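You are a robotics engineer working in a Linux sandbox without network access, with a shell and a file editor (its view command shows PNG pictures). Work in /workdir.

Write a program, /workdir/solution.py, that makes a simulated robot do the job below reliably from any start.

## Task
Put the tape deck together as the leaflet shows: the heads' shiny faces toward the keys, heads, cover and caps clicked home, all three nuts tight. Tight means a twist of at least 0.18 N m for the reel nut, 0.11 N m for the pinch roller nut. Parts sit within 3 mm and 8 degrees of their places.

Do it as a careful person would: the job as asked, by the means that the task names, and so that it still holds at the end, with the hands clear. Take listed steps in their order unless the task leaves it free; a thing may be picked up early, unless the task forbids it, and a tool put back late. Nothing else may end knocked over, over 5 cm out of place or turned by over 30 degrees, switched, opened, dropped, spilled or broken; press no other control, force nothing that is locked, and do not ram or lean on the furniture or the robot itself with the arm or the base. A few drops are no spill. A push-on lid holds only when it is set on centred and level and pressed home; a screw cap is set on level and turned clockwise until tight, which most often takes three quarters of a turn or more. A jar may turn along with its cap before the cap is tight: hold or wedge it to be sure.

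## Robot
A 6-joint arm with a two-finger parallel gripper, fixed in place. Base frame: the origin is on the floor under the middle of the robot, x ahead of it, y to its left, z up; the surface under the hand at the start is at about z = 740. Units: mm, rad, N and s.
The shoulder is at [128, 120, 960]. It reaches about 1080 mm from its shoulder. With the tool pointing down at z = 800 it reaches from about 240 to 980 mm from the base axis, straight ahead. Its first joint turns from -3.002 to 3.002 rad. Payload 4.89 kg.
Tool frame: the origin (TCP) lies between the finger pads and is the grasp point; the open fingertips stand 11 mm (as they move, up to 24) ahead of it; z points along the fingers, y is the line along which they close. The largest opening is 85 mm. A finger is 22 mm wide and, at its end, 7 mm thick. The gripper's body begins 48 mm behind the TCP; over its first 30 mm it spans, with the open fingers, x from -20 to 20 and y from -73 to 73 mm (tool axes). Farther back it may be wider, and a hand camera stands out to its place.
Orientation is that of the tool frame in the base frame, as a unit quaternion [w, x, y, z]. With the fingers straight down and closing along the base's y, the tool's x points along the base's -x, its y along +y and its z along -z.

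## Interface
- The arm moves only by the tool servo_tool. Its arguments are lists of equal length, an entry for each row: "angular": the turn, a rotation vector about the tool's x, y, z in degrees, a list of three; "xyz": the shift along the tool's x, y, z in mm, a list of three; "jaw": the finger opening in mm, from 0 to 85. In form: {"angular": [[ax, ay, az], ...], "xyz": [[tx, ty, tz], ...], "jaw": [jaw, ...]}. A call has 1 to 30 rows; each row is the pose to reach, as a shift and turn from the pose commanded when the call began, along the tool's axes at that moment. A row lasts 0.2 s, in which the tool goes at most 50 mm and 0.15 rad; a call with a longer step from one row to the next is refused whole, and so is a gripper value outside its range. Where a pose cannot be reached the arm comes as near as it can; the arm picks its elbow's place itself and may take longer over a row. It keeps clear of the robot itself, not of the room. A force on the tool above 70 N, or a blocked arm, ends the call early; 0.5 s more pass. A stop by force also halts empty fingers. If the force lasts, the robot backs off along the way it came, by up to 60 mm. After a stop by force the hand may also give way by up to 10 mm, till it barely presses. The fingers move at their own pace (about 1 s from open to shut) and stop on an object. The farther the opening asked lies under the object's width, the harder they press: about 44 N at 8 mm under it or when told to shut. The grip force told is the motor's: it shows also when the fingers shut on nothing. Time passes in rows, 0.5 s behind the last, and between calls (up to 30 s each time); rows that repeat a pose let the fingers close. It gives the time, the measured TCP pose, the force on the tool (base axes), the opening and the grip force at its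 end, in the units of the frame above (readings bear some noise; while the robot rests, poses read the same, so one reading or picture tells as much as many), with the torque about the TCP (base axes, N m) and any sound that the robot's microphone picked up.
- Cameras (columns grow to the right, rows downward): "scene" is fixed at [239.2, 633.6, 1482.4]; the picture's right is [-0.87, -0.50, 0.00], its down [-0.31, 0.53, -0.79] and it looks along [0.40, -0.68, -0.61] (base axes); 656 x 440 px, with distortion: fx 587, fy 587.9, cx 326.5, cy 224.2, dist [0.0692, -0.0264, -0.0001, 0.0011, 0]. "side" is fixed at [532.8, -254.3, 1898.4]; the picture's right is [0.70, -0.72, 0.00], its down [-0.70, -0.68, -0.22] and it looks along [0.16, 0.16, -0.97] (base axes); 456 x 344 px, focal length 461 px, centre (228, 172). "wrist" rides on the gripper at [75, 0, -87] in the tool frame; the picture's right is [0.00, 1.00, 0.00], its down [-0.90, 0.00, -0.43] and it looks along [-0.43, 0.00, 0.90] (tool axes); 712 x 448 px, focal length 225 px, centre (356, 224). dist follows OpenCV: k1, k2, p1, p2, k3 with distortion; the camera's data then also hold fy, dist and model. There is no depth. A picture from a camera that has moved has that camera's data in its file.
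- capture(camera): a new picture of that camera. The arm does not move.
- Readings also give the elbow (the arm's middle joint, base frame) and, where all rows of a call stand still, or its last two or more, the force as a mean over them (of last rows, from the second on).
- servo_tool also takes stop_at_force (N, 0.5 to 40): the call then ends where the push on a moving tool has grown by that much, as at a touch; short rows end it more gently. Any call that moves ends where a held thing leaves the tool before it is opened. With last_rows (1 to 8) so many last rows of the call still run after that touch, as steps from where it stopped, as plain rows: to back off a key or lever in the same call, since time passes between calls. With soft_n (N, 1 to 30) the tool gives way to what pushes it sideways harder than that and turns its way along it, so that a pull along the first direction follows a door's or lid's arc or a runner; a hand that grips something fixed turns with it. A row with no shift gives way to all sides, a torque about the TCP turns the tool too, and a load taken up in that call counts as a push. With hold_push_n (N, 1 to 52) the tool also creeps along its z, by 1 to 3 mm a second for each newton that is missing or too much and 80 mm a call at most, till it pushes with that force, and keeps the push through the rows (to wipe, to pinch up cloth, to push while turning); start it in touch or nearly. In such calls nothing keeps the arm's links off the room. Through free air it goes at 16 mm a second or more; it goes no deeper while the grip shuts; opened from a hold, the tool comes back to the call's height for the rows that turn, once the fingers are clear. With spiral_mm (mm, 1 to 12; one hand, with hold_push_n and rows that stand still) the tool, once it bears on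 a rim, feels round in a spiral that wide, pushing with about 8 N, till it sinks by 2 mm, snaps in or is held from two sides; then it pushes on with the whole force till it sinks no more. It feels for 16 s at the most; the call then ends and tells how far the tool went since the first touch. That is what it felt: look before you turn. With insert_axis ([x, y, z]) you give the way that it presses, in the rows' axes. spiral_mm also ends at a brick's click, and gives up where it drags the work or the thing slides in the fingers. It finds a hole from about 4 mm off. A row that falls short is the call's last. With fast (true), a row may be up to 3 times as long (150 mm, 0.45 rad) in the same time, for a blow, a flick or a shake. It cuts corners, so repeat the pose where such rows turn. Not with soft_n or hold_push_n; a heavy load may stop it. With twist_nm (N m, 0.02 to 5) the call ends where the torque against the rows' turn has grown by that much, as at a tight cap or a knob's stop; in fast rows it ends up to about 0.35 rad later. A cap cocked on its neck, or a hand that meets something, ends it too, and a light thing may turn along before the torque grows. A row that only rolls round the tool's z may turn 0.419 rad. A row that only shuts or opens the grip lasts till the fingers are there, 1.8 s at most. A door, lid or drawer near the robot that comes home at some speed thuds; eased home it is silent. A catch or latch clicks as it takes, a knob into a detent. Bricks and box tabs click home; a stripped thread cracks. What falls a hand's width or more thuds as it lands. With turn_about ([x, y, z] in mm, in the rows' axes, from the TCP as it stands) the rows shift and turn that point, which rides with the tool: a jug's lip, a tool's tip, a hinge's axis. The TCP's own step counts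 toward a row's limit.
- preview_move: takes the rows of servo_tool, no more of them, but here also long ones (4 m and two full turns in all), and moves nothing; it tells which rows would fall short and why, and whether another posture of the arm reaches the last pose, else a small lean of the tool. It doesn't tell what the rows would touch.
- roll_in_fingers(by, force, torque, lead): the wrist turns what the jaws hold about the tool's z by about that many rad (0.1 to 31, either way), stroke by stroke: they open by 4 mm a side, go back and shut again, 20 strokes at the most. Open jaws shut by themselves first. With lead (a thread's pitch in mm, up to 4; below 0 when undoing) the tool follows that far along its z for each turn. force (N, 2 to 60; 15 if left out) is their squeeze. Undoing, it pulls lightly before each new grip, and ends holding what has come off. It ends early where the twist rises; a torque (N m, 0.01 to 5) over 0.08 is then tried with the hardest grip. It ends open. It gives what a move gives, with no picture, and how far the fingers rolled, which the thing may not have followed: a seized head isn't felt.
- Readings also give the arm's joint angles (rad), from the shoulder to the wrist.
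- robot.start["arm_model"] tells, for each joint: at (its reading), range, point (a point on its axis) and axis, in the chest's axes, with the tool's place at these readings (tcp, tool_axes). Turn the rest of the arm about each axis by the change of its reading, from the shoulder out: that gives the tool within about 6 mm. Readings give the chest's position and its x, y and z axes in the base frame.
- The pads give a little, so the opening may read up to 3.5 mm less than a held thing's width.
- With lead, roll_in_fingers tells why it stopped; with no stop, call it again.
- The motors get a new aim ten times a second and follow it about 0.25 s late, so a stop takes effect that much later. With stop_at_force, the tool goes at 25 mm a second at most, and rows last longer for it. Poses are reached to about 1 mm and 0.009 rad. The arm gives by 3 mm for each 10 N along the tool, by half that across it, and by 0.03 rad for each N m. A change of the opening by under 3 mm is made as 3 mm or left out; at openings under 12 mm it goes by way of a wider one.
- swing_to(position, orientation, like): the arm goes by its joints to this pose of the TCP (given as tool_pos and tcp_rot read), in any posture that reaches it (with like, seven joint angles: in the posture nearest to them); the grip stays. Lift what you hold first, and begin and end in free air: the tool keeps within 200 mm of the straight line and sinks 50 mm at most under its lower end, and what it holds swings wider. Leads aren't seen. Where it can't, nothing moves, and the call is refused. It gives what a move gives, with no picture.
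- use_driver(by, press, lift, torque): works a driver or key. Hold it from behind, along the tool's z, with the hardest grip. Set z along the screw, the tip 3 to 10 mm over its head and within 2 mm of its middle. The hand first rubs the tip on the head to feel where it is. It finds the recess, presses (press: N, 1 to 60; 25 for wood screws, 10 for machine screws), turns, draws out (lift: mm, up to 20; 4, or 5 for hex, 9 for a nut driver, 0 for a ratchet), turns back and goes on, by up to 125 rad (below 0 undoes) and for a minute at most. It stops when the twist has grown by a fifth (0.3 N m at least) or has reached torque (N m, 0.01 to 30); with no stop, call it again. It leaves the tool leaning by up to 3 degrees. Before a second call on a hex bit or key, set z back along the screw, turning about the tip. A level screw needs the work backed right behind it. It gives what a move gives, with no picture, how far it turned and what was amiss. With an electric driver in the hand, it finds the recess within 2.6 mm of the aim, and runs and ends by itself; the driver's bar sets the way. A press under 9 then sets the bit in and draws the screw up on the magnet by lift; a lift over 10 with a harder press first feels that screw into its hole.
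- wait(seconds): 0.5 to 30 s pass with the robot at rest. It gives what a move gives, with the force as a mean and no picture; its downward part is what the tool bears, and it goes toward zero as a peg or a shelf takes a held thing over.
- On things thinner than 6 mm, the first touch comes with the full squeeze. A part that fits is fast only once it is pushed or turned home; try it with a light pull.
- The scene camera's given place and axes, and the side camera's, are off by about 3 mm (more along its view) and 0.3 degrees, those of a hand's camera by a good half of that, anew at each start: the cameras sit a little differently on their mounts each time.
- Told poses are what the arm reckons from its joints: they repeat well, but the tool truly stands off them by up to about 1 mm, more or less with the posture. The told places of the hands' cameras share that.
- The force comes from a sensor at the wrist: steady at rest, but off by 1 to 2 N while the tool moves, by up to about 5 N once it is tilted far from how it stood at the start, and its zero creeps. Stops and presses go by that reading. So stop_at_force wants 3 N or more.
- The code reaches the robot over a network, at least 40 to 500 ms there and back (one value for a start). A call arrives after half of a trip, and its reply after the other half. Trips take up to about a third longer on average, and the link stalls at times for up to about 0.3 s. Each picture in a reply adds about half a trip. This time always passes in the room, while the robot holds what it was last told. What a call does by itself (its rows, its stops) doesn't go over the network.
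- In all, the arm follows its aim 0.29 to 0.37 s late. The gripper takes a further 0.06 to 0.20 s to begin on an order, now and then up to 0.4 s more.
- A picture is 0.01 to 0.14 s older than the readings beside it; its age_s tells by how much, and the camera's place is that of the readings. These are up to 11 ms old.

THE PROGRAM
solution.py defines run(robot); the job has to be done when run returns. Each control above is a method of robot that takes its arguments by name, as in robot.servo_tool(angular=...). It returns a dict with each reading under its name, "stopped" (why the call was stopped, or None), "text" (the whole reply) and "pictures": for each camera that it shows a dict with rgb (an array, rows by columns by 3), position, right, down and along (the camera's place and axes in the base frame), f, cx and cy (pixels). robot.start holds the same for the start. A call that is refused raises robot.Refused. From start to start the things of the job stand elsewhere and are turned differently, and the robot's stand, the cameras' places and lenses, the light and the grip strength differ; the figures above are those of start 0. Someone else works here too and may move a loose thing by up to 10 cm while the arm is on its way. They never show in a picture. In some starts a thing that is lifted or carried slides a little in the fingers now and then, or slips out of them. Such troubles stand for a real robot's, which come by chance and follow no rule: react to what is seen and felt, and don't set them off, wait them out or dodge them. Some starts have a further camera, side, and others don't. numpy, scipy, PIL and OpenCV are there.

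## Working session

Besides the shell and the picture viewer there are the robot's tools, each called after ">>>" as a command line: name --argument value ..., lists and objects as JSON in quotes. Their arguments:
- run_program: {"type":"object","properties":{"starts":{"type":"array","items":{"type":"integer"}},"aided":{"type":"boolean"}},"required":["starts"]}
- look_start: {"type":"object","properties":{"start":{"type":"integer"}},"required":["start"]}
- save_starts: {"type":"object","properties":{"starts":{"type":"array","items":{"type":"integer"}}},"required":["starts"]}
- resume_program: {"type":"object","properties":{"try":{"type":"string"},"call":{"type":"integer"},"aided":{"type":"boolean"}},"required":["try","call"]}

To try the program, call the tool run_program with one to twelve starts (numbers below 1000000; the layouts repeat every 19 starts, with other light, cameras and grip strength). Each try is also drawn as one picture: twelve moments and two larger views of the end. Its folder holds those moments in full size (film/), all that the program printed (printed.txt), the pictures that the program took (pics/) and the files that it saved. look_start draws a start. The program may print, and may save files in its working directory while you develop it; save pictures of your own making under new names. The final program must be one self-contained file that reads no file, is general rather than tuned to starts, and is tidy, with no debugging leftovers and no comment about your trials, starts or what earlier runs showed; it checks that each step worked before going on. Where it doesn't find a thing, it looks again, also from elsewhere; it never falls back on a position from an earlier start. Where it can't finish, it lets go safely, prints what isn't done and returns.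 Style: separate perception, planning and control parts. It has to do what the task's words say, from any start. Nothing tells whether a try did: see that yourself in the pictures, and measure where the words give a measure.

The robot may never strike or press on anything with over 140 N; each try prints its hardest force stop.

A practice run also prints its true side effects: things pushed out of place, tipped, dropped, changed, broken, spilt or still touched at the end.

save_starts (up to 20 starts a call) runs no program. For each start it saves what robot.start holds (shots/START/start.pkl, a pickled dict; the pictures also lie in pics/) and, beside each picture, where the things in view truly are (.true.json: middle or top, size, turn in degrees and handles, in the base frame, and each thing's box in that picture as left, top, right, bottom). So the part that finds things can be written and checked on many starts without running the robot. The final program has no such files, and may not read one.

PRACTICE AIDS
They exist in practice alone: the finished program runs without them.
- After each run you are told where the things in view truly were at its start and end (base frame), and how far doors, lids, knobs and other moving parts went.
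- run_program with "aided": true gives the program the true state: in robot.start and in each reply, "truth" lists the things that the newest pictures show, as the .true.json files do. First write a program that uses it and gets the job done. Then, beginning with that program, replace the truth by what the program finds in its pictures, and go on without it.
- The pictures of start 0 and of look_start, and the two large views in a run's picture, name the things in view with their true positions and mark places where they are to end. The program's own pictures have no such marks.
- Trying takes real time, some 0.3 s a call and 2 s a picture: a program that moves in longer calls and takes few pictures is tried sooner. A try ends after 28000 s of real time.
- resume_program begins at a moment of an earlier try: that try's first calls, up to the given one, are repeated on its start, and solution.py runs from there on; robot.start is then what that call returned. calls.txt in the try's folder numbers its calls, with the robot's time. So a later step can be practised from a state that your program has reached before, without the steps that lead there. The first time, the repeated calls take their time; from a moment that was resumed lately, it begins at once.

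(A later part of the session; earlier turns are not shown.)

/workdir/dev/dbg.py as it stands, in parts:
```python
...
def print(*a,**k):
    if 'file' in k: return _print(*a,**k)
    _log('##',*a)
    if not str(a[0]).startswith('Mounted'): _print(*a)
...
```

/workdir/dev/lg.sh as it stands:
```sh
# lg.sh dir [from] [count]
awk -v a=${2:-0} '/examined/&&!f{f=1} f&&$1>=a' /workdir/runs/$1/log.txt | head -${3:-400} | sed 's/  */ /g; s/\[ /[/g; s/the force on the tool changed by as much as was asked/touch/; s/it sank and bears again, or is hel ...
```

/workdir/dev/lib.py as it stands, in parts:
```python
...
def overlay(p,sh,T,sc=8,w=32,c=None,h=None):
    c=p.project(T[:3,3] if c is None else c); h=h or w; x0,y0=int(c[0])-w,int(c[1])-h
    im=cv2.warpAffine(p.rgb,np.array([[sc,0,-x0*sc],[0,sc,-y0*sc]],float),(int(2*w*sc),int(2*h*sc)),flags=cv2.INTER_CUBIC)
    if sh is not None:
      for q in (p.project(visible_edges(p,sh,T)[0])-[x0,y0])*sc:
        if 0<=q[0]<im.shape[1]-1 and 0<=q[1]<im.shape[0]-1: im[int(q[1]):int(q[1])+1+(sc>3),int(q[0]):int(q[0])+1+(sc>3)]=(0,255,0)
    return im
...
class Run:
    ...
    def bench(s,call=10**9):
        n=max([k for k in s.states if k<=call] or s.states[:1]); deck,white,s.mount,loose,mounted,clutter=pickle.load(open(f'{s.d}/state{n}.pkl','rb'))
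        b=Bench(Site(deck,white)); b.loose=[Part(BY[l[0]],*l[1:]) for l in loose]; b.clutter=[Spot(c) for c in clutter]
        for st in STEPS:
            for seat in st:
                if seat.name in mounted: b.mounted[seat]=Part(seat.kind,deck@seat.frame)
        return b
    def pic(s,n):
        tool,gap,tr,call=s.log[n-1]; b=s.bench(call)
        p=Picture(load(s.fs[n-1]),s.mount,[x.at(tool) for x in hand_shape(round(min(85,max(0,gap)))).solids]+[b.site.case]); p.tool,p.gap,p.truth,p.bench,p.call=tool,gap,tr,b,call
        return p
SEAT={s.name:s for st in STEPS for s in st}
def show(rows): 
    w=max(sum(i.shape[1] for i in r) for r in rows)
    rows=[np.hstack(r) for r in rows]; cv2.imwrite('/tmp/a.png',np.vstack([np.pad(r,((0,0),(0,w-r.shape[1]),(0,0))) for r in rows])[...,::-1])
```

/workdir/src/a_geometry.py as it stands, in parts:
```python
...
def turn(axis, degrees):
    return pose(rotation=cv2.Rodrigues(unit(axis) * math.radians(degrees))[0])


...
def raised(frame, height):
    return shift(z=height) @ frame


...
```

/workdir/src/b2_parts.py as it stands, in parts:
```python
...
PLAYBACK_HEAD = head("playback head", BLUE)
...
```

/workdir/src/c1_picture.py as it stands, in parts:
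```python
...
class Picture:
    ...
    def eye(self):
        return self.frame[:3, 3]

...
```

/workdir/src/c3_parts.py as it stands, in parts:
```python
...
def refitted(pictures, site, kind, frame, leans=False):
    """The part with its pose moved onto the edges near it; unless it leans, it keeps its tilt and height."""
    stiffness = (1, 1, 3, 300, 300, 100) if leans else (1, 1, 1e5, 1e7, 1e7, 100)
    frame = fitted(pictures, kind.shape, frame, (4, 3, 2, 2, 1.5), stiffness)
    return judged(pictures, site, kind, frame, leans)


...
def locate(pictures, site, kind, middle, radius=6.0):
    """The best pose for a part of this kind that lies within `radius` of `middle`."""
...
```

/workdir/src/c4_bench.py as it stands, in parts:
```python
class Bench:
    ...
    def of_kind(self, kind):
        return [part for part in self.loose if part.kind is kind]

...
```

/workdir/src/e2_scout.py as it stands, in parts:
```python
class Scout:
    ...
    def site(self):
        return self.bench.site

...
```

>>> run_program --starts '[0,21,26,46,68,93]' --aided true

```text
start 0: the program ran to its end; ended at 909 s after 417 calls; force stops 0; side effects: none; picture: runs/015_start0/film.png
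truly, at the start (base frame, mm): reel platter middle [817.0, 152.0, 754.0], turned -90.0 degrees; supply reel middle [913.0, 252.0, 755.0], turned -90.0 degrees; guide roller middle [565.0, -15.0, 747.0], turned -17.0 degrees; reel platter middle [535.0, -144.0, 745.0], turned 98.0 degrees; take-up reel middle [913.0, -392.0, 755.0], turned -90.0 degrees; guide roller middle [646.0, -452.0, 756.0], turned -128.0 degrees; capstan sleeve middle [650.0, 256.0, 759.0], turned -61.0 degrees; pinch roller middle [598.0, -109.0, 746.0], turned 12.0 degrees; reel nut middle [803.0, 275.0, 757.0], turned -90.0 degrees; roller cap middle [719.0, 124.0, 755.0], turned -111.0 degrees; reel nut middle [594.0, -369.0, 748.0], turned -121.0 degrees; roller cap middle [551.0, -231.0, 746.0], turned 138.0 degrees; erase head middle [631.0, 107.0, 751.0], turned 180.0 degrees; record head middle [596.0, 175.0, 748.0], turned -101.0 degrees; playback head middle [585.0, 137.0, 748.0], turned 56.0 degrees; head cover middle [685.0, -360.0, 767.0], turned -90.0 degrees
truly, at the end (base frame, mm): reel platter middle [817.0, 152.0, 754.0], turned -90.0 degrees; supply reel middle [913.0, 252.0, 755.0], turned -90.0 degrees; guide roller middle [565.0, -15.0, 747.0], turned -17.0 degrees; reel platter middle [535.0, -144.0, 745.0], turned 98.0 degrees; take-up reel middle [913.0, -392.0, 755.0], turned -90.0 degrees; guide roller middle [646.0, -452.0, 756.0], turned -128.0 degrees; capstan sleeve middle [739.0, -136.0, 820.0], turned -1.0 degrees; pinch roller middle [713.0, -145.0, 816.0], turned -106.0 degrees; reel nut middle [803.0, 275.0, 757.0], turned -90.0 degrees; roller cap middle [719.0, 124.0, 755.0], turned -111.0 degrees; reel nut middle [594.0, -369.0, 748.0], turned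 -121.0 degrees; roller cap middle [551.0, -231.0, 746.0], turned 138.0 degrees; erase head middle [732.0, -23.0, 822.0], turned -90.0 degrees; record head middle [732.0, -51.0, 822.0], turned -90.0 degrees; playback head middle [732.0, -79.0, 823.0], turned -90.0 degrees; head cover middle [732.0, -50.0, 826.0], turned -90.0 degrees
The pinch roller nut is not home yet
Again: the pinch roller nut left the fingers
Stopped: the pinch roller nut was not found
Not done: pinch roller nut, left guide roller, right guide roller, left roller cap, right roller cap, left reel platter, right reel platter, supply reel, take-up reel, left reel nut, right reel nut

start 21: the program ran to its end; ended at 1444 s after 529 calls; force stops 0; side effects: none; picture: runs/015_start21/film.png
truly, at the start (base frame, mm): reel platter middle [767.0, 302.0, 754.0], turned -90.0 degrees; supply reel middle [863.0, 402.0, 755.0], turned -90.0 degrees; guide roller middle [687.0, 534.0, 747.0], turned -27.0 degrees; reel platter middle [767.0, -142.0, 754.0], turned -90.0 degrees; take-up reel middle [863.0, -242.0, 755.0], turned -90.0 degrees; guide roller middle [642.0, -328.0, 752.0], turned -32.0 degrees; capstan sleeve middle [669.0, 357.0, 759.0], turned 88.0 degrees; pinch roller middle [603.0, -243.0, 755.0], turned 36.0 degrees; reel nut middle [753.0, 425.0, 757.0], turned -90.0 degrees; roller cap middle [612.0, 299.0, 755.0], turned -73.0 degrees; reel nut middle [753.0, -265.0, 757.0], turned -90.0 degrees; roller cap middle [597.0, -293.0, 755.0], turned 107.0 degrees; erase head middle [663.0, 288.0, 757.0], turned 91.0 degrees; record head middle [543.0, 366.0, 748.0], turned -82.0 degrees; playback head middle [598.0, 384.0, 757.0], turned 70.0 degrees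; head cover middle [547.0, -149.0, 761.0], turned -2.0 degrees
truly, at the end (base frame, mm): reel platter middle [787.0, 152.0, 815.0], turned 140.0 degrees; supply reel middle [788.0, 152.0, 826.0], turned 90.0 degrees; guide roller middle [685.0, 206.0, 817.0], turned 127.0 degrees; reel platter middle [787.0, 8.0, 815.0], turned 44.0 degrees; take-up reel middle [786.0, 8.0, 826.0], turned 90.0 degrees; guide roller middle [685.0, -46.0, 817.0], turned 104.0 degrees; capstan sleeve middle [689.0, 14.0, 820.0], turned 151.0 degrees; pinch roller middle [663.0, 6.0, 816.0], turned 0.0 degrees; reel nut middle [787.0, 152.0, 840.0], turned 170.0 degrees; roller cap middle [685.0, 206.0, 831.0], turned 173.0 degrees; reel nut middle [787.0, 8.0, 840.0], turned 171.0 degrees; roller cap middle [685.0, -46.0, 831.0], turned -102.0 degrees; erase head middle [682.0, 128.0, 822.0], turned -90.0 degrees; record head middle [682.0, 100.0, 823.0], turned -90.0 degrees; playback head middle [682.0, 72.0, 823.0], turned -90.0 degrees; head cover middle [682.0, 100.0, 826.0], turned 90.0 degrees
The tape deck is together.

start 26: the program ran to its end; ended at 1155 s after 531 calls; force stops 0; side effects: none; picture: runs/015_start26/film.png
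truly, at the start (base frame, mm): reel platter middle [399.0, 756.0, 754.0], turned -45.0 degrees; supply reel middle [396.0, 895.0, 755.0], turned -45.0 degrees; guide roller middle [124.0, 559.0, 747.0], turned 139.0 degrees; reel platter middle [713.0, 442.0, 754.0], turned -45.0 degrees; take-up reel middle [852.0, 439.0, 755.0], turned -45.0 degrees; guide roller middle [764.0, 290.0, 756.0], turned -45.0 degrees; capstan sleeve middle [241.0, 701.0, 759.0], turned 72.0 degrees; pinch roller middle [489.0, 303.0, 746.0], turned 174.0 degrees; reel nut middle [302.0, 833.0, 757.0], turned -45.0 degrees; roller cap middle [283.0, 547.0, 746.0], turned 128.0 degrees; reel nut middle [758.0, 205.0, 748.0], turned 23.0 degrees; roller cap middle [725.0, 329.0, 755.0], turned -45.0 degrees; erase head middle [337.0, 639.0, 757.0], turned -174.0 degrees; record head middle [280.0, 653.0, 757.0], turned -138.0 degrees; playback head middle [301.0, 616.0, 757.0], turned -126.0 degrees; head cover middle [604.0, 250.0, 756.0], turned -53.0 degrees
truly, at the end (base frame, mm): reel platter middle [399.0, 756.0, 754.0], turned -45.0 degrees; supply reel middle [397.0, 895.0, 755.0], turned -45.0 degrees; guide roller middle [124.0, 559.0, 747.0], turned 139.0 degrees; reel platter middle [713.0, 442.0, 754.0], turned -45.0 degrees; take-up reel middle [852.0, 440.0, 755.0], turned -45.0 degrees; guide roller middle [764.0, 290.0, 756.0], turned -45.0 degrees; capstan sleeve middle [241.0, 701.0, 759.0], turned 72.0 degrees; pinch roller middle [489.0, 303.0, 746.0], turned 174.0 degrees; reel nut middle [303.0, 833.0, 757.0], turned -45.0 degrees; roller cap middle [283.0, 547.0, 746.0], turned 128.0 degrees; reel nut middle [758.0, 205.0, 748.0], turned 23.0 degrees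; roller cap middle [725.0, 329.0, 755.0], turned -45.0 degrees; erase head middle [463.0, 573.0, 822.0], turned -45.0 degrees; record head middle [483.0, 553.0, 823.0], turned -45.0 degrees; playback head middle [502.0, 534.0, 830.0], turned 135.0 degrees; head cover middle [590.0, 145.0, 799.0], turned -153.0 degrees
Again: the head cover left the fingers
The head cover is not home yet
The head cover is not home yet
The head cover is not home yet
The head cover is not home yet
Stopped: the head cover could not be mounted
Not done: head cover, capstan sleeve, pinch roller, pinch roller nut, left guide roller, right guide roller, left roller cap, right roller cap, left reel platter, right reel platter, supply reel, take-up reel, left reel nut, right reel nut

start 46: the program ran to its end; ended at 1718 s after 591 calls; force stops 0; side effects: none; picture: runs/015_start46/film.png
truly, at the start (base frame, mm): reel platter middle [717.0, 252.0, 754.0], turned -90.0 degrees; supply reel middle [813.0, 352.0, 755.0], turned -90.0 degrees; guide roller middle [550.0, 452.0, 747.0], turned 118.0 degrees; reel platter middle [717.0, -192.0, 754.0], turned -90.0 degrees; take-up reel middle [813.0, -292.0, 755.0], turned -90.0 degrees; guide roller middle [548.0, -222.0, 756.0], turned 126.0 degrees; capstan sleeve middle [507.0, 232.0, 750.0], turned -158.0 degrees; pinch roller middle [551.0, -314.0, 755.0], turned -64.0 degrees; reel nut middle [703.0, 375.0, 757.0], turned -90.0 degrees; roller cap middle [572.0, 223.0, 755.0], turned 23.0 degrees; reel nut middle [612.0, -395.0, 748.0], turned 10.0 degrees; roller cap middle [612.0, -340.0, 755.0], turned 75.0 degrees; erase head middle [531.0, 288.0, 749.0], turned 158.0 degrees; record head middle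 [491.0, 167.0, 748.0], turned 45.0 degrees; playback head middle [516.0, 383.0, 748.0], turned 104.0 degrees; head cover middle [487.0, -26.0, 755.0], turned 38.0 degrees
truly, at the end (base frame, mm): reel platter middle [737.0, 103.0, 815.0], turned 128.0 degrees; supply reel middle [737.0, 102.0, 826.0], turned -90.0 degrees; guide roller middle [635.0, 156.0, 817.0], turned -94.0 degrees; reel platter middle [737.0, -42.0, 815.0], turned 117.0 degrees; take-up reel middle [737.0, -42.0, 826.0], turned -94.0 degrees; guide roller middle [635.0, -96.0, 817.0], turned -40.0 degrees; capstan sleeve middle [639.0, -36.0, 820.0], turned -96.0 degrees; pinch roller middle [613.0, -43.0, 816.0], turned 166.0 degrees; reel nut middle [737.0, 102.0, 840.0], turned 168.0 degrees; roller cap middle [635.0, 156.0, 831.0], turned -145.0 degrees; reel nut middle [737.0, -42.0, 840.0], turned 146.0 degrees; roller cap middle [635.0, -96.0, 831.0], turned -5.0 degrees; erase head middle [632.0, 79.0, 823.0], turned -90.0 degrees; record head middle [632.0, 50.0, 822.0], turned -90.0 degrees; playback head middle [632.0, 23.0, 823.0], turned -90.0 degrees; head cover middle [632.0, 50.0, 826.0], turned 90.0 degrees
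Again: the record head left the fingers
Again: the record head left the fingers
Again: the guide roller has moved
Again: the guide roller has moved
Again: the fingers did not get hold of the roller cap
The tape deck is together.

start 68: the program ran to its end; ended at 1206 s after 528 calls; force stops 0; side effects: none; picture: runs/015_start68/film.png
truly, at the start (base frame, mm): reel platter middle [717.0, 152.0, 754.0], turned -90.0 degrees; supply reel middle [813.0, 252.0, 755.0], turned -90.0 degrees; guide roller middle [361.0, 261.0, 747.0], turned -126.0 degrees; reel platter middle [717.0, -292.0, 754.0], turned -90.0 degrees; take-up reel middle [813.0, -392.0, 755.0], turned -90.0 degrees; guide roller middle [612.0, -500.0, 747.0], turned -130.0 degrees; capstan sleeve middle [645.0, 175.0, 759.0], turned -90.0 degrees; pinch roller middle [498.0, -374.0, 746.0], turned 141.0 degrees; reel nut middle [703.0, 275.0, 757.0], turned -90.0 degrees; roller cap middle [525.0, 63.0, 746.0], turned 157.0 degrees; reel nut middle [703.0, -415.0, 757.0], turned -90.0 degrees; roller cap middle [532.0, -421.0, 749.0], turned -91.0 degrees; erase head middle [523.0, 171.0, 748.0], turned 65.0 degrees; record head middle [559.0, 272.0, 757.0], turned -142.0 degrees; playback head middle [511.0, 110.0, 748.0], turned 134.0 degrees; head cover middle [585.0, -360.0, 767.0], turned -90.0 degrees
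truly, at the end (base frame, mm): reel platter middle [717.0, 152.0, 754.0], turned -90.0 degrees; supply reel middle [813.0, 252.0, 755.0], turned -90.0 degrees; guide roller middle [361.0, 261.0, 747.0], turned -126.0 degrees; reel platter middle [717.0, -292.0, 754.0], turned -90.0 degrees; take-up reel middle [813.0, -392.0, 755.0], turned -90.0 degrees; guide roller middle [612.0, -500.0, 747.0], turned -130.0 degrees; capstan sleeve middle [639.0, -136.0, 820.0], turned -49.0 degrees; pinch roller middle [613.0, -144.0, 816.0], turned 41.0 degrees; reel nut middle [703.0, 275.0, 757.0], turned -90.0 degrees; roller cap middle [525.0, 63.0, 746.0], turned 157.0 degrees; reel nut middle [703.0, -415.0, 757.0], turned -90.0 degrees; roller cap middle [532.0, -421.0, 749.0], turned -91.0 degrees; erase head middle [632.0, -22.0, 822.0], turned -90.0 degrees; record head middle [632.0, -50.0, 823.0], turned -90.0 degrees; playback head middle [632.0, -78.0, 822.0], turned -90.0 degrees; head cover middle [632.0, -50.0, 826.0], turned -91.0 degrees
Again: the record head has moved
Again: the record head has moved
Again: the record head has moved
Again: the record head has moved
Again: the record head has moved
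Again: the record head left the fingers
Again: the pinch roller has moved
The pinch roller nut is not home yet
Again: the pinch roller nut left the fingers
Stopped: the pinch roller nut was not found
Not done: pinch roller nut, left guide roller, right guide roller, left roller cap, right roller cap, left reel platter, right reel platter, supply reel, take-up reel, left reel nut, right reel nut

start 93: the program ran to its end; ended at 855 s after 330 calls; force stops 0; side effects: none; picture: runs/015_start93/film.png
truly, at the start (base frame, mm): reel platter middle [717.0, 202.0, 754.0], turned -90.0 degrees; supply reel middle [813.0, 302.0, 755.0], turned -90.0 degrees; guide roller middle [607.0, 438.0, 747.0], turned -47.0 degrees; reel platter middle [717.0, -242.0, 754.0], turned -90.0 degrees; take-up reel middle [813.0, -342.0, 755.0], turned -90.0 degrees; guide roller middle [444.0, -140.0, 747.0], turned -107.0 degrees; capstan sleeve middle [547.0, 223.0, 759.0], turned 134.0 degrees; pinch roller middle [487.0, -85.0, 746.0], turned -174.0 degrees; reel nut middle [703.0, 325.0, 757.0], turned -90.0 degrees; roller cap middle [426.0, 148.0, 746.0], turned -50.0 degrees; reel nut middle [512.0, -246.0, 748.0], turned 3.0 degrees; roller cap middle [513.0, -343.0, 746.0], turned -130.0 degrees; erase head middle [511.0, 307.0, 748.0], turned -99.0 degrees; record head middle [525.0, 258.0, 748.0], turned -155.0 degrees; playback head middle [615.0, 240.0, 757.0], turned -151.0 degrees; head cover middle [585.0, -310.0, 767.0], turned -90.0 degrees
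truly, at the end (base frame, mm): reel platter middle [717.0, 202.0, 754.0], turned -90.0 degrees; supply reel middle [813.0, 302.0, 755.0], turned -90.0 degrees; guide roller middle [635.0, -146.0, 817.0], turned 116.0 degrees; reel platter middle [717.0, -242.0, 754.0], turned -90.0 degrees; take-up reel middle [813.0, -342.0, 755.0], turned -90.0 degrees; guide roller middle [635.0, 106.0, 817.0], turned 111.0 degrees; capstan sleeve middle [639.0, -86.0, 820.0], turned -170.0 degrees; pinch roller middle [613.0, -94.0, 816.0], turned 44.0 degrees; reel nut middle [703.0, 325.0, 757.0], turned -90.0 degrees; roller cap middle [635.0, 106.0, 831.0], turned 145.0 degrees; reel nut middle [507.0, -149.0, 748.0], turned 2.0 degrees; roller cap middle [497.0, -378.0, 749.0], turned -90.0 degrees; erase head middle [632.0, 28.0, 823.0], turned -90.0 degrees; record head middle [632.0, 0.0, 823.0], turned -90.0 degrees; playback head middle [632.0, -28.0, 822.0], turned -90.0 degrees; head cover middle [632.0, 0.0, 826.0], turned -90.0 degrees
Again: the roller cap slid too far in the fingers
Stopped: there is no place to set the roller cap down
Not done: right roller cap, left reel platter, right reel platter, supply reel, take-up reel, left reel nut, right reel nut
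```

```bash
cd /workdir; grep -n "Mounted: pinch roller$" runs/015_start0/log.txt; sh dev/lg.sh 015_start0 0 400 | awk '/Mounted: pinch roller$/{f=1} f' | head -24; echo ======; sh dev/lg.sh 015_start21 0 400 | awk '/Mounted: pinch roller$/{f=1} f' | head -16;  echo ======; sh dev/lg.sh 015_start68 0 400 | awk '/Mounted: pinch roller$/{f=1} f' | head -18
```

```text
116:309 ## Mounted: pinch roller
309 ## Mounted: pinch roller
309 PLAN pinch roller nut [740.7 -268.4 755.8] up[-0. 0. 10.] s122 e0.66 c0.63 -> pinch roller nut up[0. -0. 1.] lean 0>0 tip[0. 0. 1.8] cost 4.4 cpu 90
311 there True pinch roller nut [740.9 -268.8 755.8] up[-0. 0. 10.] s133 e0.67 c0.76 pic 113 
314 took gap 20.8
317 inhand [0.4 0.1 0.2] 1 e0.49 c-0.22 pic 114 
317 deck [-0.1 -0.4]
319 t 599.1 [713.3 -145.2 862.9] F [-1.2 1. -1.3] gap 20.8 r 9: touch 
319 lower [-0.2 0.1 6.6]
320 roll False [713.2 -144.5 861. ] 17.104 6 658.3
321 roll False [714.1 -145.6 859.2] 14.853 7 735.5
322 t 765.6 [714.5 -144.1 861.9] F [-0.6 0.1 0.2] gap 0.0 the grip shut on nothing 3.508
322 roll False [714.5 -144.1 861.9] 3.508 3 765.6
324 on_seat 1 [-0.1 0.1 1.2] e0.60 c0.14 pic 115 
331 on_seat 3 [0.1 0.2 1. ] e0.58 c0.10 pic 118 
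331 ## The pinch roller nut is not home yet
331 PLAN pinch roller nut [714. -144.8 831.7] up[-0. -0. 10.] s81 e0.58 c0.10 -> pinch roller nut up[0. -0. 1.] lean 0>0 tip[0. 0. 1.8] cost 4.4 cpu 95
334 there True pinch roller nut [714. -144.8 831.7] up[-0. 0. 10.] s102 e0.68 c0.11 pic 119 
337 t 790.8 [714. -145.2 882.8] F [0.2 0. -0.4] gap 0.0 r 3: the held thing left the tool 
337 ## Again: the pinch roller nut left the fingers
346 examined 0 missing ['pinch roller nut'] clutter [([797.0, -626.0, 746.0], 122)]
376 add roller cap [650.7 -46.9 757.6] up[8. -0. -5.] s45 e0.47 c-0.10 leans False
376 add roller cap [653.4 -21.3 758.1] up[8. -0. 6.] s43 e0.45 c0.02 leans False
376 examined 4 missing ['pinch roller nut'] clutter [([795.0, -620.0, 746.0], 123), ([1025.0, -357.0, 746.0], 17)]
416 examined 4 missing ['pinch roller nut'] clutter [([1025.0, -357.0, 746.0], 17), ([814.0, -629.0, 746.0], 140)]
======
312 ## Mounted: pinch roller
312 PLAN pinch roller nut [492.6 22.8 746.8] up[0. 0. 10.] s80 e0.50 c0.47 -> pinch roller nut up[0. 0. 1.] lean 0>0 tip[0. 0. 1.8] cost 4.4 cpu 91
314 there True pinch roller nut [492.3 22.9 746.8] up[-0. 0. 10.] s45 e0.37 c0.24 pic 110 
317 took gap 20.7
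320 inhand [0.7 0.4 1.1] 0 e0.45 c-0.37 pic 111 
320 deck [0.3 -0.4]
322 t 587.1 [663.7 4.9 862.7] F [-0.2 -0.7 1.8] gap 20.7 r 10: touch 
322 lower [-0. 0.2 7.1]
323 roll False [663.5 6.4 860.1] 20.42 7 651.9
324 roll False [663.6 6.2 857.7] 15.708 6 714.8
325 t 738.9 [663.7 6.4 857.8] F [-0.2 -0.6 0.8] gap 31.6 the twist at the wrist rose to the torque asked for 1.588
325 roll True [663.7 6.4 857.8] 1.588 3 738.9
327 on_seat 1 [0. 0. 0.1] e0.56 c0.16 pic 112 
327 ## Mounted: pinch roller nut
327 PLAN guide roller [687.9 533.3 747.1] up[0. -0. 10.] s111 e0.54 c0.65 -> left guide roller up[0. 0. 1.] lean 0>0 tip[0. 0. -4.] cost 2.2 cpu 93
331 there True guide roller [688. 533.3 747.1] up[0. -0. 10.] s55 e0.39 c0.18 pic 113 err[0.9 -0.7 0.1] tilt0
======
404 ## Mounted: pinch roller
404 PLAN pinch roller nut [557.1 -274.7 756.4] up[0. 0. 10.] s104 e0.61 c0.63 leans -> [473.7 -310.2 746.8] up[0. 0. 1.] lean 2>0 tip[0. 0. -3.2] cost 10.8 cpu 117
408 there True pinch roller nut [557.1 -274.5 756.4] up[0. 0. 10.] s98 e0.55 c0.58 pic 150 
411 took gap 20.8
413 inhand [0.2 0.1 -0.2] 1 e0.49 c0.15 pic 151 
413 deck [0.1 -0. ]
415 t 843.2 [473.4 -309.8 767.8] F [0. -0.1 0.5] gap 20.8 r 14: touch 
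415 lower [0.1 0.4 0.3]
424 add pinch roller nut [473.6 -310.1 746.8] up[-0. 0. 10.] s99 e0.53 c0.43 True
424 PLAN pinch roller nut [473.6 -310.1 746.8] up[-0. 0. 10.] s99 e0.53 c0.43 -> pinch roller nut up[-0. 0. 1.] lean 0>0 tip[0. 0. 1.8] cost 4.4 cpu 121
427 there True pinch roller nut [473.7 -310.5 746.8] up[-0. 0. 10.] s70 e0.41 c0.56 pic 155 
430 took gap 20.8
433 inhand [-0.9 -0.7 0.5] 0 e0.61 c-0.36 pic 156 
433 deck [0.4 -0.5]
435 t 891.8 [611.8 -143.4 862.4] F [0.1 -0.1 0.1] gap 20.8 r 10: touch 
435 lower [-0.6 0.1 6.1]
436 roll False [612.8 -144.1 859.8] 21.118 7 957.8
437 roll False [613.2 -144.3 858.1] 10.786 6 1024.1
```

View /workdir/runs/015_start21/film.png

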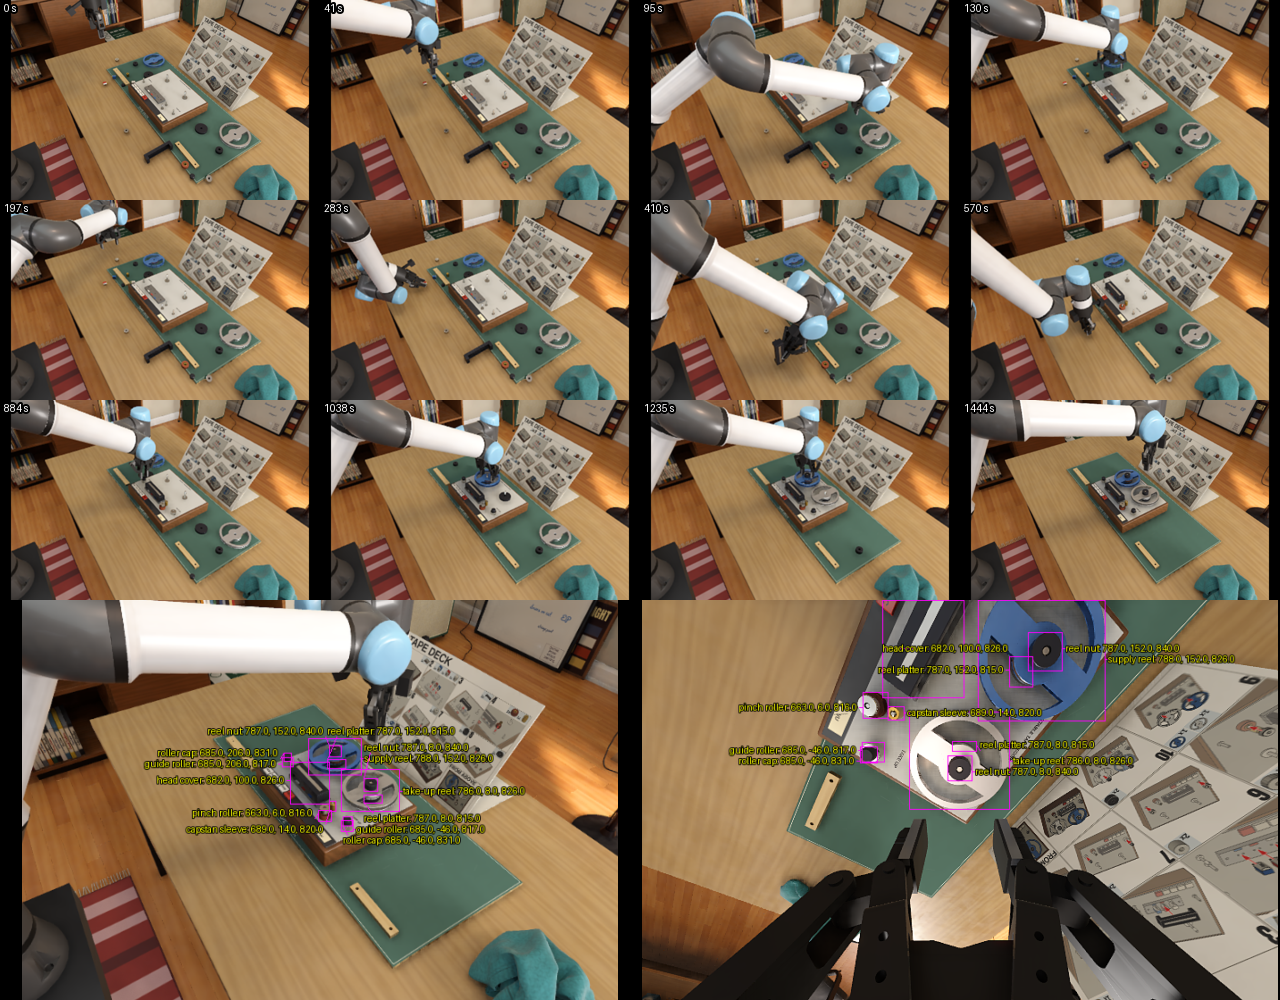

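```bash
cd /workdir; sh dev/lg.sh 015_start68 437 8; for s in 21 46 93; do echo == $s; sh dev/lg.sh 015_start$s | grep -B1 -A1 " roll \(True\|False\)" | grep -v "^--\|twist at" | cut -c1-90; done; sed -n 320,324p runs/015_start0/calls.txt | cut -c1-400
```

```text
437 roll False [613.2 -144.3 858.1] 10.786 6 1024.1
438 t 1054.5 [613.6 -143.8 860.3] F [0.5 -0.1 1.5] gap 0.0 the grip shut on nothing 4.538
438 roll False [613.6 -143.8 860.3] 4.538 2 1054.5
440 on_seat 1 [0.1 -0. -0. ] e0.55 c0.13 pic 157 
440 ## The pinch roller nut is not home yet
440 PLAN pinch roller nut [611.7 -144.3 830.7] up[-0. 0. 10.] s71 e0.55 c0.13 -> pinch roller nut up[-0. 0. 1.] lean 0>0 tip[0. 0. 1.8] cost 4.4 cpu 126
443 there True pinch roller nut [612.3 -144.8 830.7] up[-0. -0. 10.] s92 e0.62 c0.14 pic 158 
446 t 1074.2 [611.2 -144.1 881.6] F [-0.3 0.5 -0.5] gap 0.0 r 3: the held thing left the tool 
== 21
322 lower [-0. 0.2 7.1]
323 roll False [663.5 6.4 860.1] 20.42 7 651.9
324 roll False [663.6 6.2 857.7] 15.708 6 714.8
325 roll True [663.7 6.4 857.8] 1.588 3 738.9
327 on_seat 1 [0. 0. 0.1] e0.56 c0.16 pic 112 
508 lower [-0.1 0. 7.3]
509 roll False [787.8 152.5 864.8] 19.897 7 1170.0
510 roll False [787.4 152.1 861.9] 15.708 6 1234.8
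511 roll True [787.6 152. 861.7] 2.234 3 1260.2
513 on_seat 1 [-0.1 0.1 0.8] e0.65 c0.00 pic 154 err[1.3 -0.6 2.3] tilt0
523 lower [0.1 0.5 7.4]
524 roll False [787.3 7.9 865.3] 20.071 7 1352.4
525 roll False [787.3 8.1 862.3] 15.708 6 1416.1
526 roll True [787. 8.2 862.2] 2.234 3 1441.4
528 on_seat 1 [0. 0.1 0. ] e0.59 c0.12 pic 157 err[1.3 -0.7 1.5] tilt0
== 46
348 lower [-0. -0.4 6.8]
349 roll False [612.8 -43.5 859.9] 20.944 7 802.9
350 roll False [613.4 -43.6 857.6] 15.708 6 864.9
351 roll True [612.9 -43.9 857.5] 0.663 2 887.9
353 on_seat 1 [0.1 -0. -0. ] e0.58 c0.00 pic 123 
570 lower [-0.3 0.1 7.7]
571 roll False [737. 102.5 864.2] 19.897 7 1435.5
572 roll False [737.2 102.4 860.5] 15.708 6 1501.2
573 roll True [737.3 102.6 860.8] 2.234 3 1527.0
575 on_seat 1 [-0. -0.1 -0.2] e0.65 c0.00 pic 177 err[-0.5 1.5 1.3] tilt0
585 push 9 {'spiral_mm': 2.5} at [0. -1.5 9. ]
586 roll False [737.2 -41.3 865.3] 20.246 7 1624.0
587 roll False [736.7 -41.7 863.2] 15.708 6 1689.1
588 roll True [737.5 -42. 863.7] 1.815 3 1714.4
590 on_seat 1 [0. -0.1 -0.4] e0.63 c0.14 pic 180 err[-0.5 1.4 1.1] tilt0
== 93
271 push 9 {'spiral_mm': 2.5} at [-0.4 -0.9 7.8]
272 roll False [612.8 -94.2 859.1] 20.246 7 639.6
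273 roll False [612.6 -94. 857.1] 15.708 6 701.5
274 roll True [613. -94.2 857.1] 1.414 3 725.6
276 on_seat 1 [0.1 0.1 0.5] e0.65 c0.18 pic 98 
320 658.3 s roll_in_fingers
321 735.5 s roll_in_fingers
322 765.6 s roll_in_fingers
323 767.0 s servo_tool
324 767.1 s capture
```

```bash
cd /workdir; grep "add playback" runs/015_start26/log.txt; sh dev/lg.sh 015_start26 0 400 | awk '/Mounted: record/{f=1} f' | head -52
```

```text
142 add playback head [299.8 618.6 757. ] up[-10.   0.   0.] s110 e0.47 c0.54 True
215 add playback head [330.6 425.4 748. ] up[-10.  -0.   0.] s131 e0.49 c0.47 True
280 ## Mounted: record head
280 PLAN head cover [605.2 249.4 752.7] up[0. 0. -10.] s777 e0.68 c0.62 -> [584.6 144.2 799. ] up[1. 0. 0.] lean 30>60 tip[-3.1 0. 5.9] cost 20.7 cpu 99
283 there True head cover [604.9 249. 752.7] up[0. 0. -10.] s798 e0.78 c0.67 pic 106 err[1.2 -0.6 0.7] tilt180
286 took gap 31.9
287 t 627.0 [594.2 161.1 832.9] F [-0.4 -0.4 0.3] gap 0.0 r 19: the held thing left the tool 
287 travel failed [594.2 161.1 832.9] [592. 157.1 829.9] stopped in row 19: the held thing left the tool; the commanded pose is now the measured one
287 ## Again: the head cover left the fingers
302 add head cover [571.2 104.5 756. ] up[-0. 10. 0.] s635 e0.58 c0.50 True
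302 examined 1 missing [] clutter [([935.0, 191.0, 746.0], 122)]
302 PLAN head cover [571.2 104.5 756. ] up[-0. 10. 0.] s635 e0.58 c0.50 -> [598.7 130.1 799. ] up[1. 0. 0.] lean 45>45 tip[-28.2 -4.8 6.5] cost 16.5 cpu 102
305 there True head cover [570.9 104.3 756. ] up[-0. 10. 0.] s391 e0.80 c0.64 pic 114 err[1.7 -1.4 0. ] tilt90
308 took gap 12.1
310 inhand [0.9 0.7 -0. ] 0 e0.58 c0.55 pic 115 err[-0.2 1.3 0.6] tilt90
310 deck [-0. -0.]
312 t 675.4 [603.7 106.9 788.6] F [-0.1 -0.6 -0.5] gap 12.1 r 14: touch 
312 lower [0.4 0. 0.5]
322 add head cover [600.3 128.6 799. ] up[10. -0. 0.] s537 e0.56 c0.39 True
322 PLAN head cover [600.3 128.6 799. ] up[10. -0. 0.] s537 e0.56 c0.39 -> head cover up[0. -0. 1.] lean 50>40 tip[3.9 0. 1.9] cost 6.6 cpu 104
326 there True head cover [600.7 129.3 799. ] up[10. -0. -0.] s409 e0.57 c0.23 pic 119 err[1.8 -0.4 0. ] tilt90
329 took gap 31.9
331 inhand [-0. 0.2 0.7] -1 e0.34 c-0.00 pic 120 err[0.8 -0. 0.2] tilt0
331 deck [-0.1 -0.5]
333 t 721.2 [475.5 560.5 856.9] F [0.6 -0.3 1.5] gap 31.9 r 8: touch 
333 lower [0.3 0.2 7.5]
334 t 730.1 [472.4 562.9 852.6] F [-0.7 0.7 8.6] gap 32.3 r 8: sank [-3.3, 2.5, -4.3] 
334 push 9 {'spiral_mm': 2.5} at [-2.5 2.1 3.6]
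335 push 15 {} at [-2.7 2.7 2.8]
338 on_seat 1 [0.1 -0.5 1.3] e0.47 c0.00 pic 121 err[2.6 -2.1 -1.2] tilt3
346 on_seat 3 [-1.1 -0.3 3.5] e0.57 c0.00 pic 124 err[2. -1.1 1. ] tilt3
349 t 757.1 [484.2 552.6 870.4] F [-0.1 -1.2 1. ] gap 0.0 r 11: touch 
350 push 36.0 {} at [484.1 552.8 869.9]
352 pressed []
353 on_seat 1 [-0.1 0.4 2.1] e0.52 c0.08 pic 125 err[3.1 -1.3 -0.4] tilt3
360 on_seat 3 [-1.2 0.1 2.8] e0.58 c0.00 pic 128 err[2.3 -0.8 0.3] tilt3
360 ## The head cover is not home yet
360 PLAN head cover [483.1 553.3 833.3] up[0. 0. 10.] s373 e0.58 c0.00 leans -> [584.6 144.2 799. ] up[1. 0. 0.] lean 42>45 tip[-4.2 0. 2.3] cost 15.8 cpu 107
363 there True head cover [482.6 553.9 833.3] up[0. 0. 10.] s233 e0.46 c-0.01 pic 129 err[2.3 -0.8 0.3] tilt3
366 took gap 32.3
369 inhand [0.8 -0.1 -1.5] 0 e0.35 c-0.00 pic 130 err[0.8 -0.1 0.1] tilt90
369 deck [0.7 -0.8]
371 t 803.6 [569.2 134. 813. ] F [1.2 -1.4 0.9] gap 32.3 r 14: touch 
371 lower [0.2 -0.4 0.5]
381 add head cover [586.5 141.6 799. ] up[10. -0. -0.] s482 e0.48 c0.47 True
381 PLAN head cover [586.5 141.6 799. ] up[10. -0. -0.] s482 e0.48 c0.47 -> head cover up[0. -0. 1.] lean 50>40 tip[3.9 0. 1.9] cost 6.6 cpu 109
384 there True head cover [587.4 142.4 799. ] up[10. -0. -0.] s450 e0.62 c0.22 pic 134 err[1.1 -0.5 0. ] tilt90
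387 took gap 31.9
389 inhand [0.1 -0.2 0.6] -1 e0.28 c0.01 pic 135 err[0.5 0.3 1.4] tilt0
389 deck [-0.1 -0.4]
390 t 841.1 [476. 560.9 856.7] F [1. -0.4 1.7] gap 31.9 r 9: touch 
390 lower [0.3 0.3 6.9]
391 t 850.6 [472.2 563.1 852.3] F [-0.1 -0.5 8.8] gap 32.3 r 8: sank [-4.0, 2.4, -4.7] 
391 push 9 {'spiral_mm': 2.5} at [-3.1 1.7 3. ]
```

```bash
cd /workdir; sh dev/lg.sh 015_start26 142 60 | awk '/Mounted: playback/{print;exit} 1'; cat > dev/t24.py <<'EOF'
exec(open('/workdir/dev/lib.py').read())
r=Run('015_start26')
L=[l for l in open(r.d+'/log.txt') if 'pic' in l and int(l.split()[0])<240]
b=r.bench(215); part=b.of_kind(PLAYBACK_HEAD)[0]
ns=[i+1 for i,l in enumerate(r.log) if 205<l[3]<=240]
print(ns,[r.log[n-1][3] for n in ns])
rows=[[overlay(r.pic(n),None,part.frame,5,26) for n in ns[:4]],[overlay(r.pic(n),part.kind.shape,part.frame,5,26) for n in ns[:4]]]
F=b.site.deck@SEAT['playback head'].frame
rows.append([overlay(r.pic(n),None,F if i else raised(F,17),4,32) for i,n in enumerate(ns[4:8])])
show(rows)
EOF
python dev/t24.py
```

```text
148 examined 20 missing [] clutter [([935.0, 191.0, 746.0], 122)]
148 PLAN erase head [340.4 642.5 757. ] up[10. 0. -0.] s119 e0.47 c0.71 -> [330.3 427.4 748. ] up[1. 0. 0.] lean 15>15 tip[-1.9 0.5 -4. ] cost 20.3 cpu 68
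151 there True erase head [341.6 641.9 757. ] up[10. 0. -0.] s91 e0.43 c0.78 pic 74 err[2.1 -0.3 0. ] tilt90
154 took gap 26.0
156 inhand [1.5 -0. -1.2] -1 e0.54 c0.47 pic 75 err[1.5 1.5 -1.1] tilt90
156 deck [-0.6 0.1]
158 lower [0.5 -0.7 -1.4]
167 add erase head [329.8 424.5 748. ] up[10. 0. -0.] s136 e0.50 c0.43 True
167 PLAN erase head [329.8 424.5 748. ] up[10. 0. -0.] s136 e0.50 c0.43 -> erase head up[0. -0. 1.] lean 50>40 tip[2.9 0. -1.2] cost 10.3 cpu 71
170 there True erase head [330.6 425.3 748. ] up[10. 0. -0.] s126 e0.57 c0.50 pic 79 err[1.8 -0.4 0. ] tilt90
173 took gap 18.0
175 inhand [0.3 0.4 1.1] -1 e0.53 c0.17 pic 80 err[-0.3 1.1 0.5] tilt1
175 deck [-0.3 0.5]
177 t 351.4 [476.5 558.8 850.5] F [0.2 -0.4 -0.9] gap 18.0 r 9: touch 
177 lower [-0.1 -0.4 7.4]
178 push 9 {'spiral_mm': 2.5} at [-2.6 2. 2.7]
179 push 15 {} at [-2.2 1.3 0.2]
182 on_seat 1 [-0. -0.2 1.8] e0.53 c0.00 pic 81 err[1.9 -1. 0.8] tilt2
189 on_seat 3 [-0.5 -0.3 1.8] e0.43 c0.00 pic 84 err[1.6 -0.7 0.8] tilt2
192 t 395.6 [464.2 572.1 860.9] F [0. -0.1 0.5] gap 0.0 r 12: touch 
193 t 398.2 [464.4 572.2 859.2] F [-5. -5.6 28.5] gap 0.0 snap 
193 push 36.0 {} at [464.4 572.2 859.2]
195 pressed ['snap']
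196 on_seat 1 [0.2 -0. 0.5] e0.45 c0.00 pic 85 err[2.2 -1. 1.5] tilt0
196 ## Mounted: erase head
196 PLAN playback head [299.8 618.6 757. ] up[-10. 0. 0.] s110 e0.47 c0.54 -> [330.3 427.4 748. ] up[-1. 0. 0.] lean 0>0 tip[4. 0. 0.] cost 15.4 cpu 75
199 there True playback head [300.3 618.1 757. ] up[-10. 0. 0.] s84 e0.52 c-0.32 pic 86 err[-3.9 5.7 0. ] tilt90
202 took gap 18.0
204 inhand [0.7 0.6 0.3] 1 e0.38 c0.46 pic 87 err[4.5 -5.5 -2. ] tilt90
204 deck [-0.4 -0. ]
206 lower [-0.4 -0.4 -1.2]
215 add playback head [330.6 425.4 748. ] up[-10. -0. 0.] s131 e0.49 c0.47 True
215 PLAN playback head [330.6 425.4 748. ] up[-10. -0. 0.] s131 e0.49 c0.47 -> playback head up[0. -0. 1.] lean 50>40 tip[-2.9 0. -1.2] cost 10.3 cpu 77
218 there True playback head [331.2 424.7 748. ] up[-10. -0. 0.] s85 e0.54 c-0.15 pic 91 err[5.6 -7.1 0. ] tilt90
221 took gap 18.0
223 inhand [0.2 0.2 1.3] 0 e0.32 c-0.86 pic 92 err[0.8 0.3 -7. ] tilt180
223 deck [-0.3 -0.4]
225 t 467.5 [489.8 545.8 843. ] F [0.3 -0.6 1.5] gap 18.0 r 10: touch 
225 lower [-0.2 0.5 -0.3]
226 push 15 {} at [-0.3 0.5 -0.2]
229 on_seat 1 [0. -0.3 0.3] e0.53 c0.00 pic 93 err[1.5 -0.7 -6.7] tilt180
232 t 483.1 [503.3 533.1 867.4] F [-0.5 -0.7 1.4] gap 0.0 r 9: touch 
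233 push 36.0 {} at [503.4 533.1 865.2]
235 pressed []
236 on_seat 1 [0.1 -0. -1.1] e0.42 c0.00 pic 94 err[1.7 0.5 -8.1] tilt180
236 ## Mounted: playback head
[88, 89, 90, 91, 92, 93, 94, 95] [211, 213, 215, 218, 223, 229, 236, 239]
```

View /tmp/a.png

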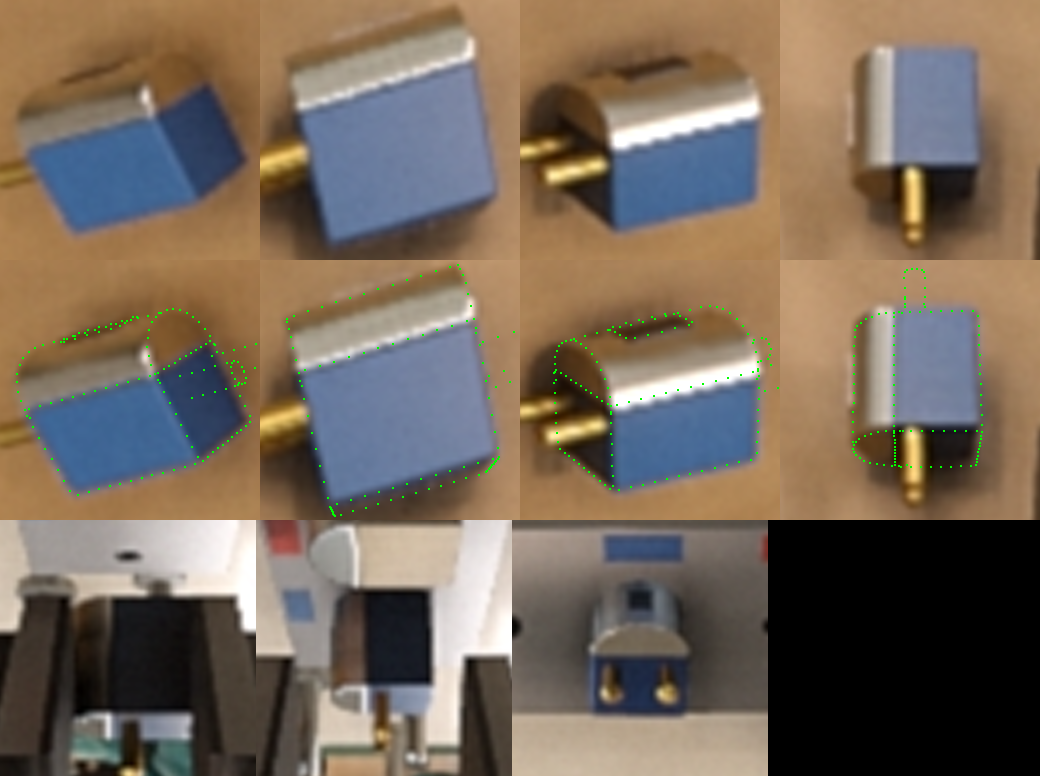

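```bash
cd /workdir; cat > dev/t25.py <<'EOF'
exec(open('/workdir/dev/lib.py').read())
r=Run('015_start26')
def test(ns,part,site):
    ps=[r.pic(n) for n in ns]
    for tw in (np.eye(4),turn(Y,180),turn(X,180),turn(Z,180)):
        p=refitted(ps,site,part.kind,part.frame@tw); print(round(p.score),round(p.edges,2),round(p.colour,2),p.position)
    q=locate(ps,site,part.kind,part.position); print('locate',round(q.score),q.frame[2,:3],q.frame[:3,2]@part.frame[:3,2])
    return ps
b=r.bench(215); part=b.of_kind(PLAYBACK_HEAD)[0]; test([88,89,90],part,b.site)
b=r.bench(148); part=b.of_kind(PLAYBACK_HEAD)[0]
ns=[i+1 for i,l in enumerate(r.log) if 137<l[3]<=142]; print(ns); ps=test(ns,part,b.site)
T=refitted(ps,b.site,part.kind,part.frame@turn(Y,180)).frame
show([[overlay(p,None,part.frame,4,36) for p in ps],[overlay(p,part.kind.shape,T,4,36) for p in ps]])
EOF
python dev/t25.py
```

```text
114 0.49 0.47 [330.64 425.38 748.  ]
128 0.54 0.48 [330.61 425.38 748.  ]
9 0.29 -0.34 [330.38 425.27 748.  ]
-8 0.23 -0.37 [330.43 425.29 748.  ]
locate 128 [ 1. -0. -0.] -0.9999963351559223
[68, 69, 70]
110 0.47 0.54 [299.78 618.64 757.  ]
107 0.46 0.57 [299.76 618.64 757.  ]
17 0.29 -0.25 [300.51 619.23 757.  ]
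4 0.25 -0.28 [300.34 619.07 757.  ]
locate 111 [-1.  0.  0.] 0.9999943060499519
```

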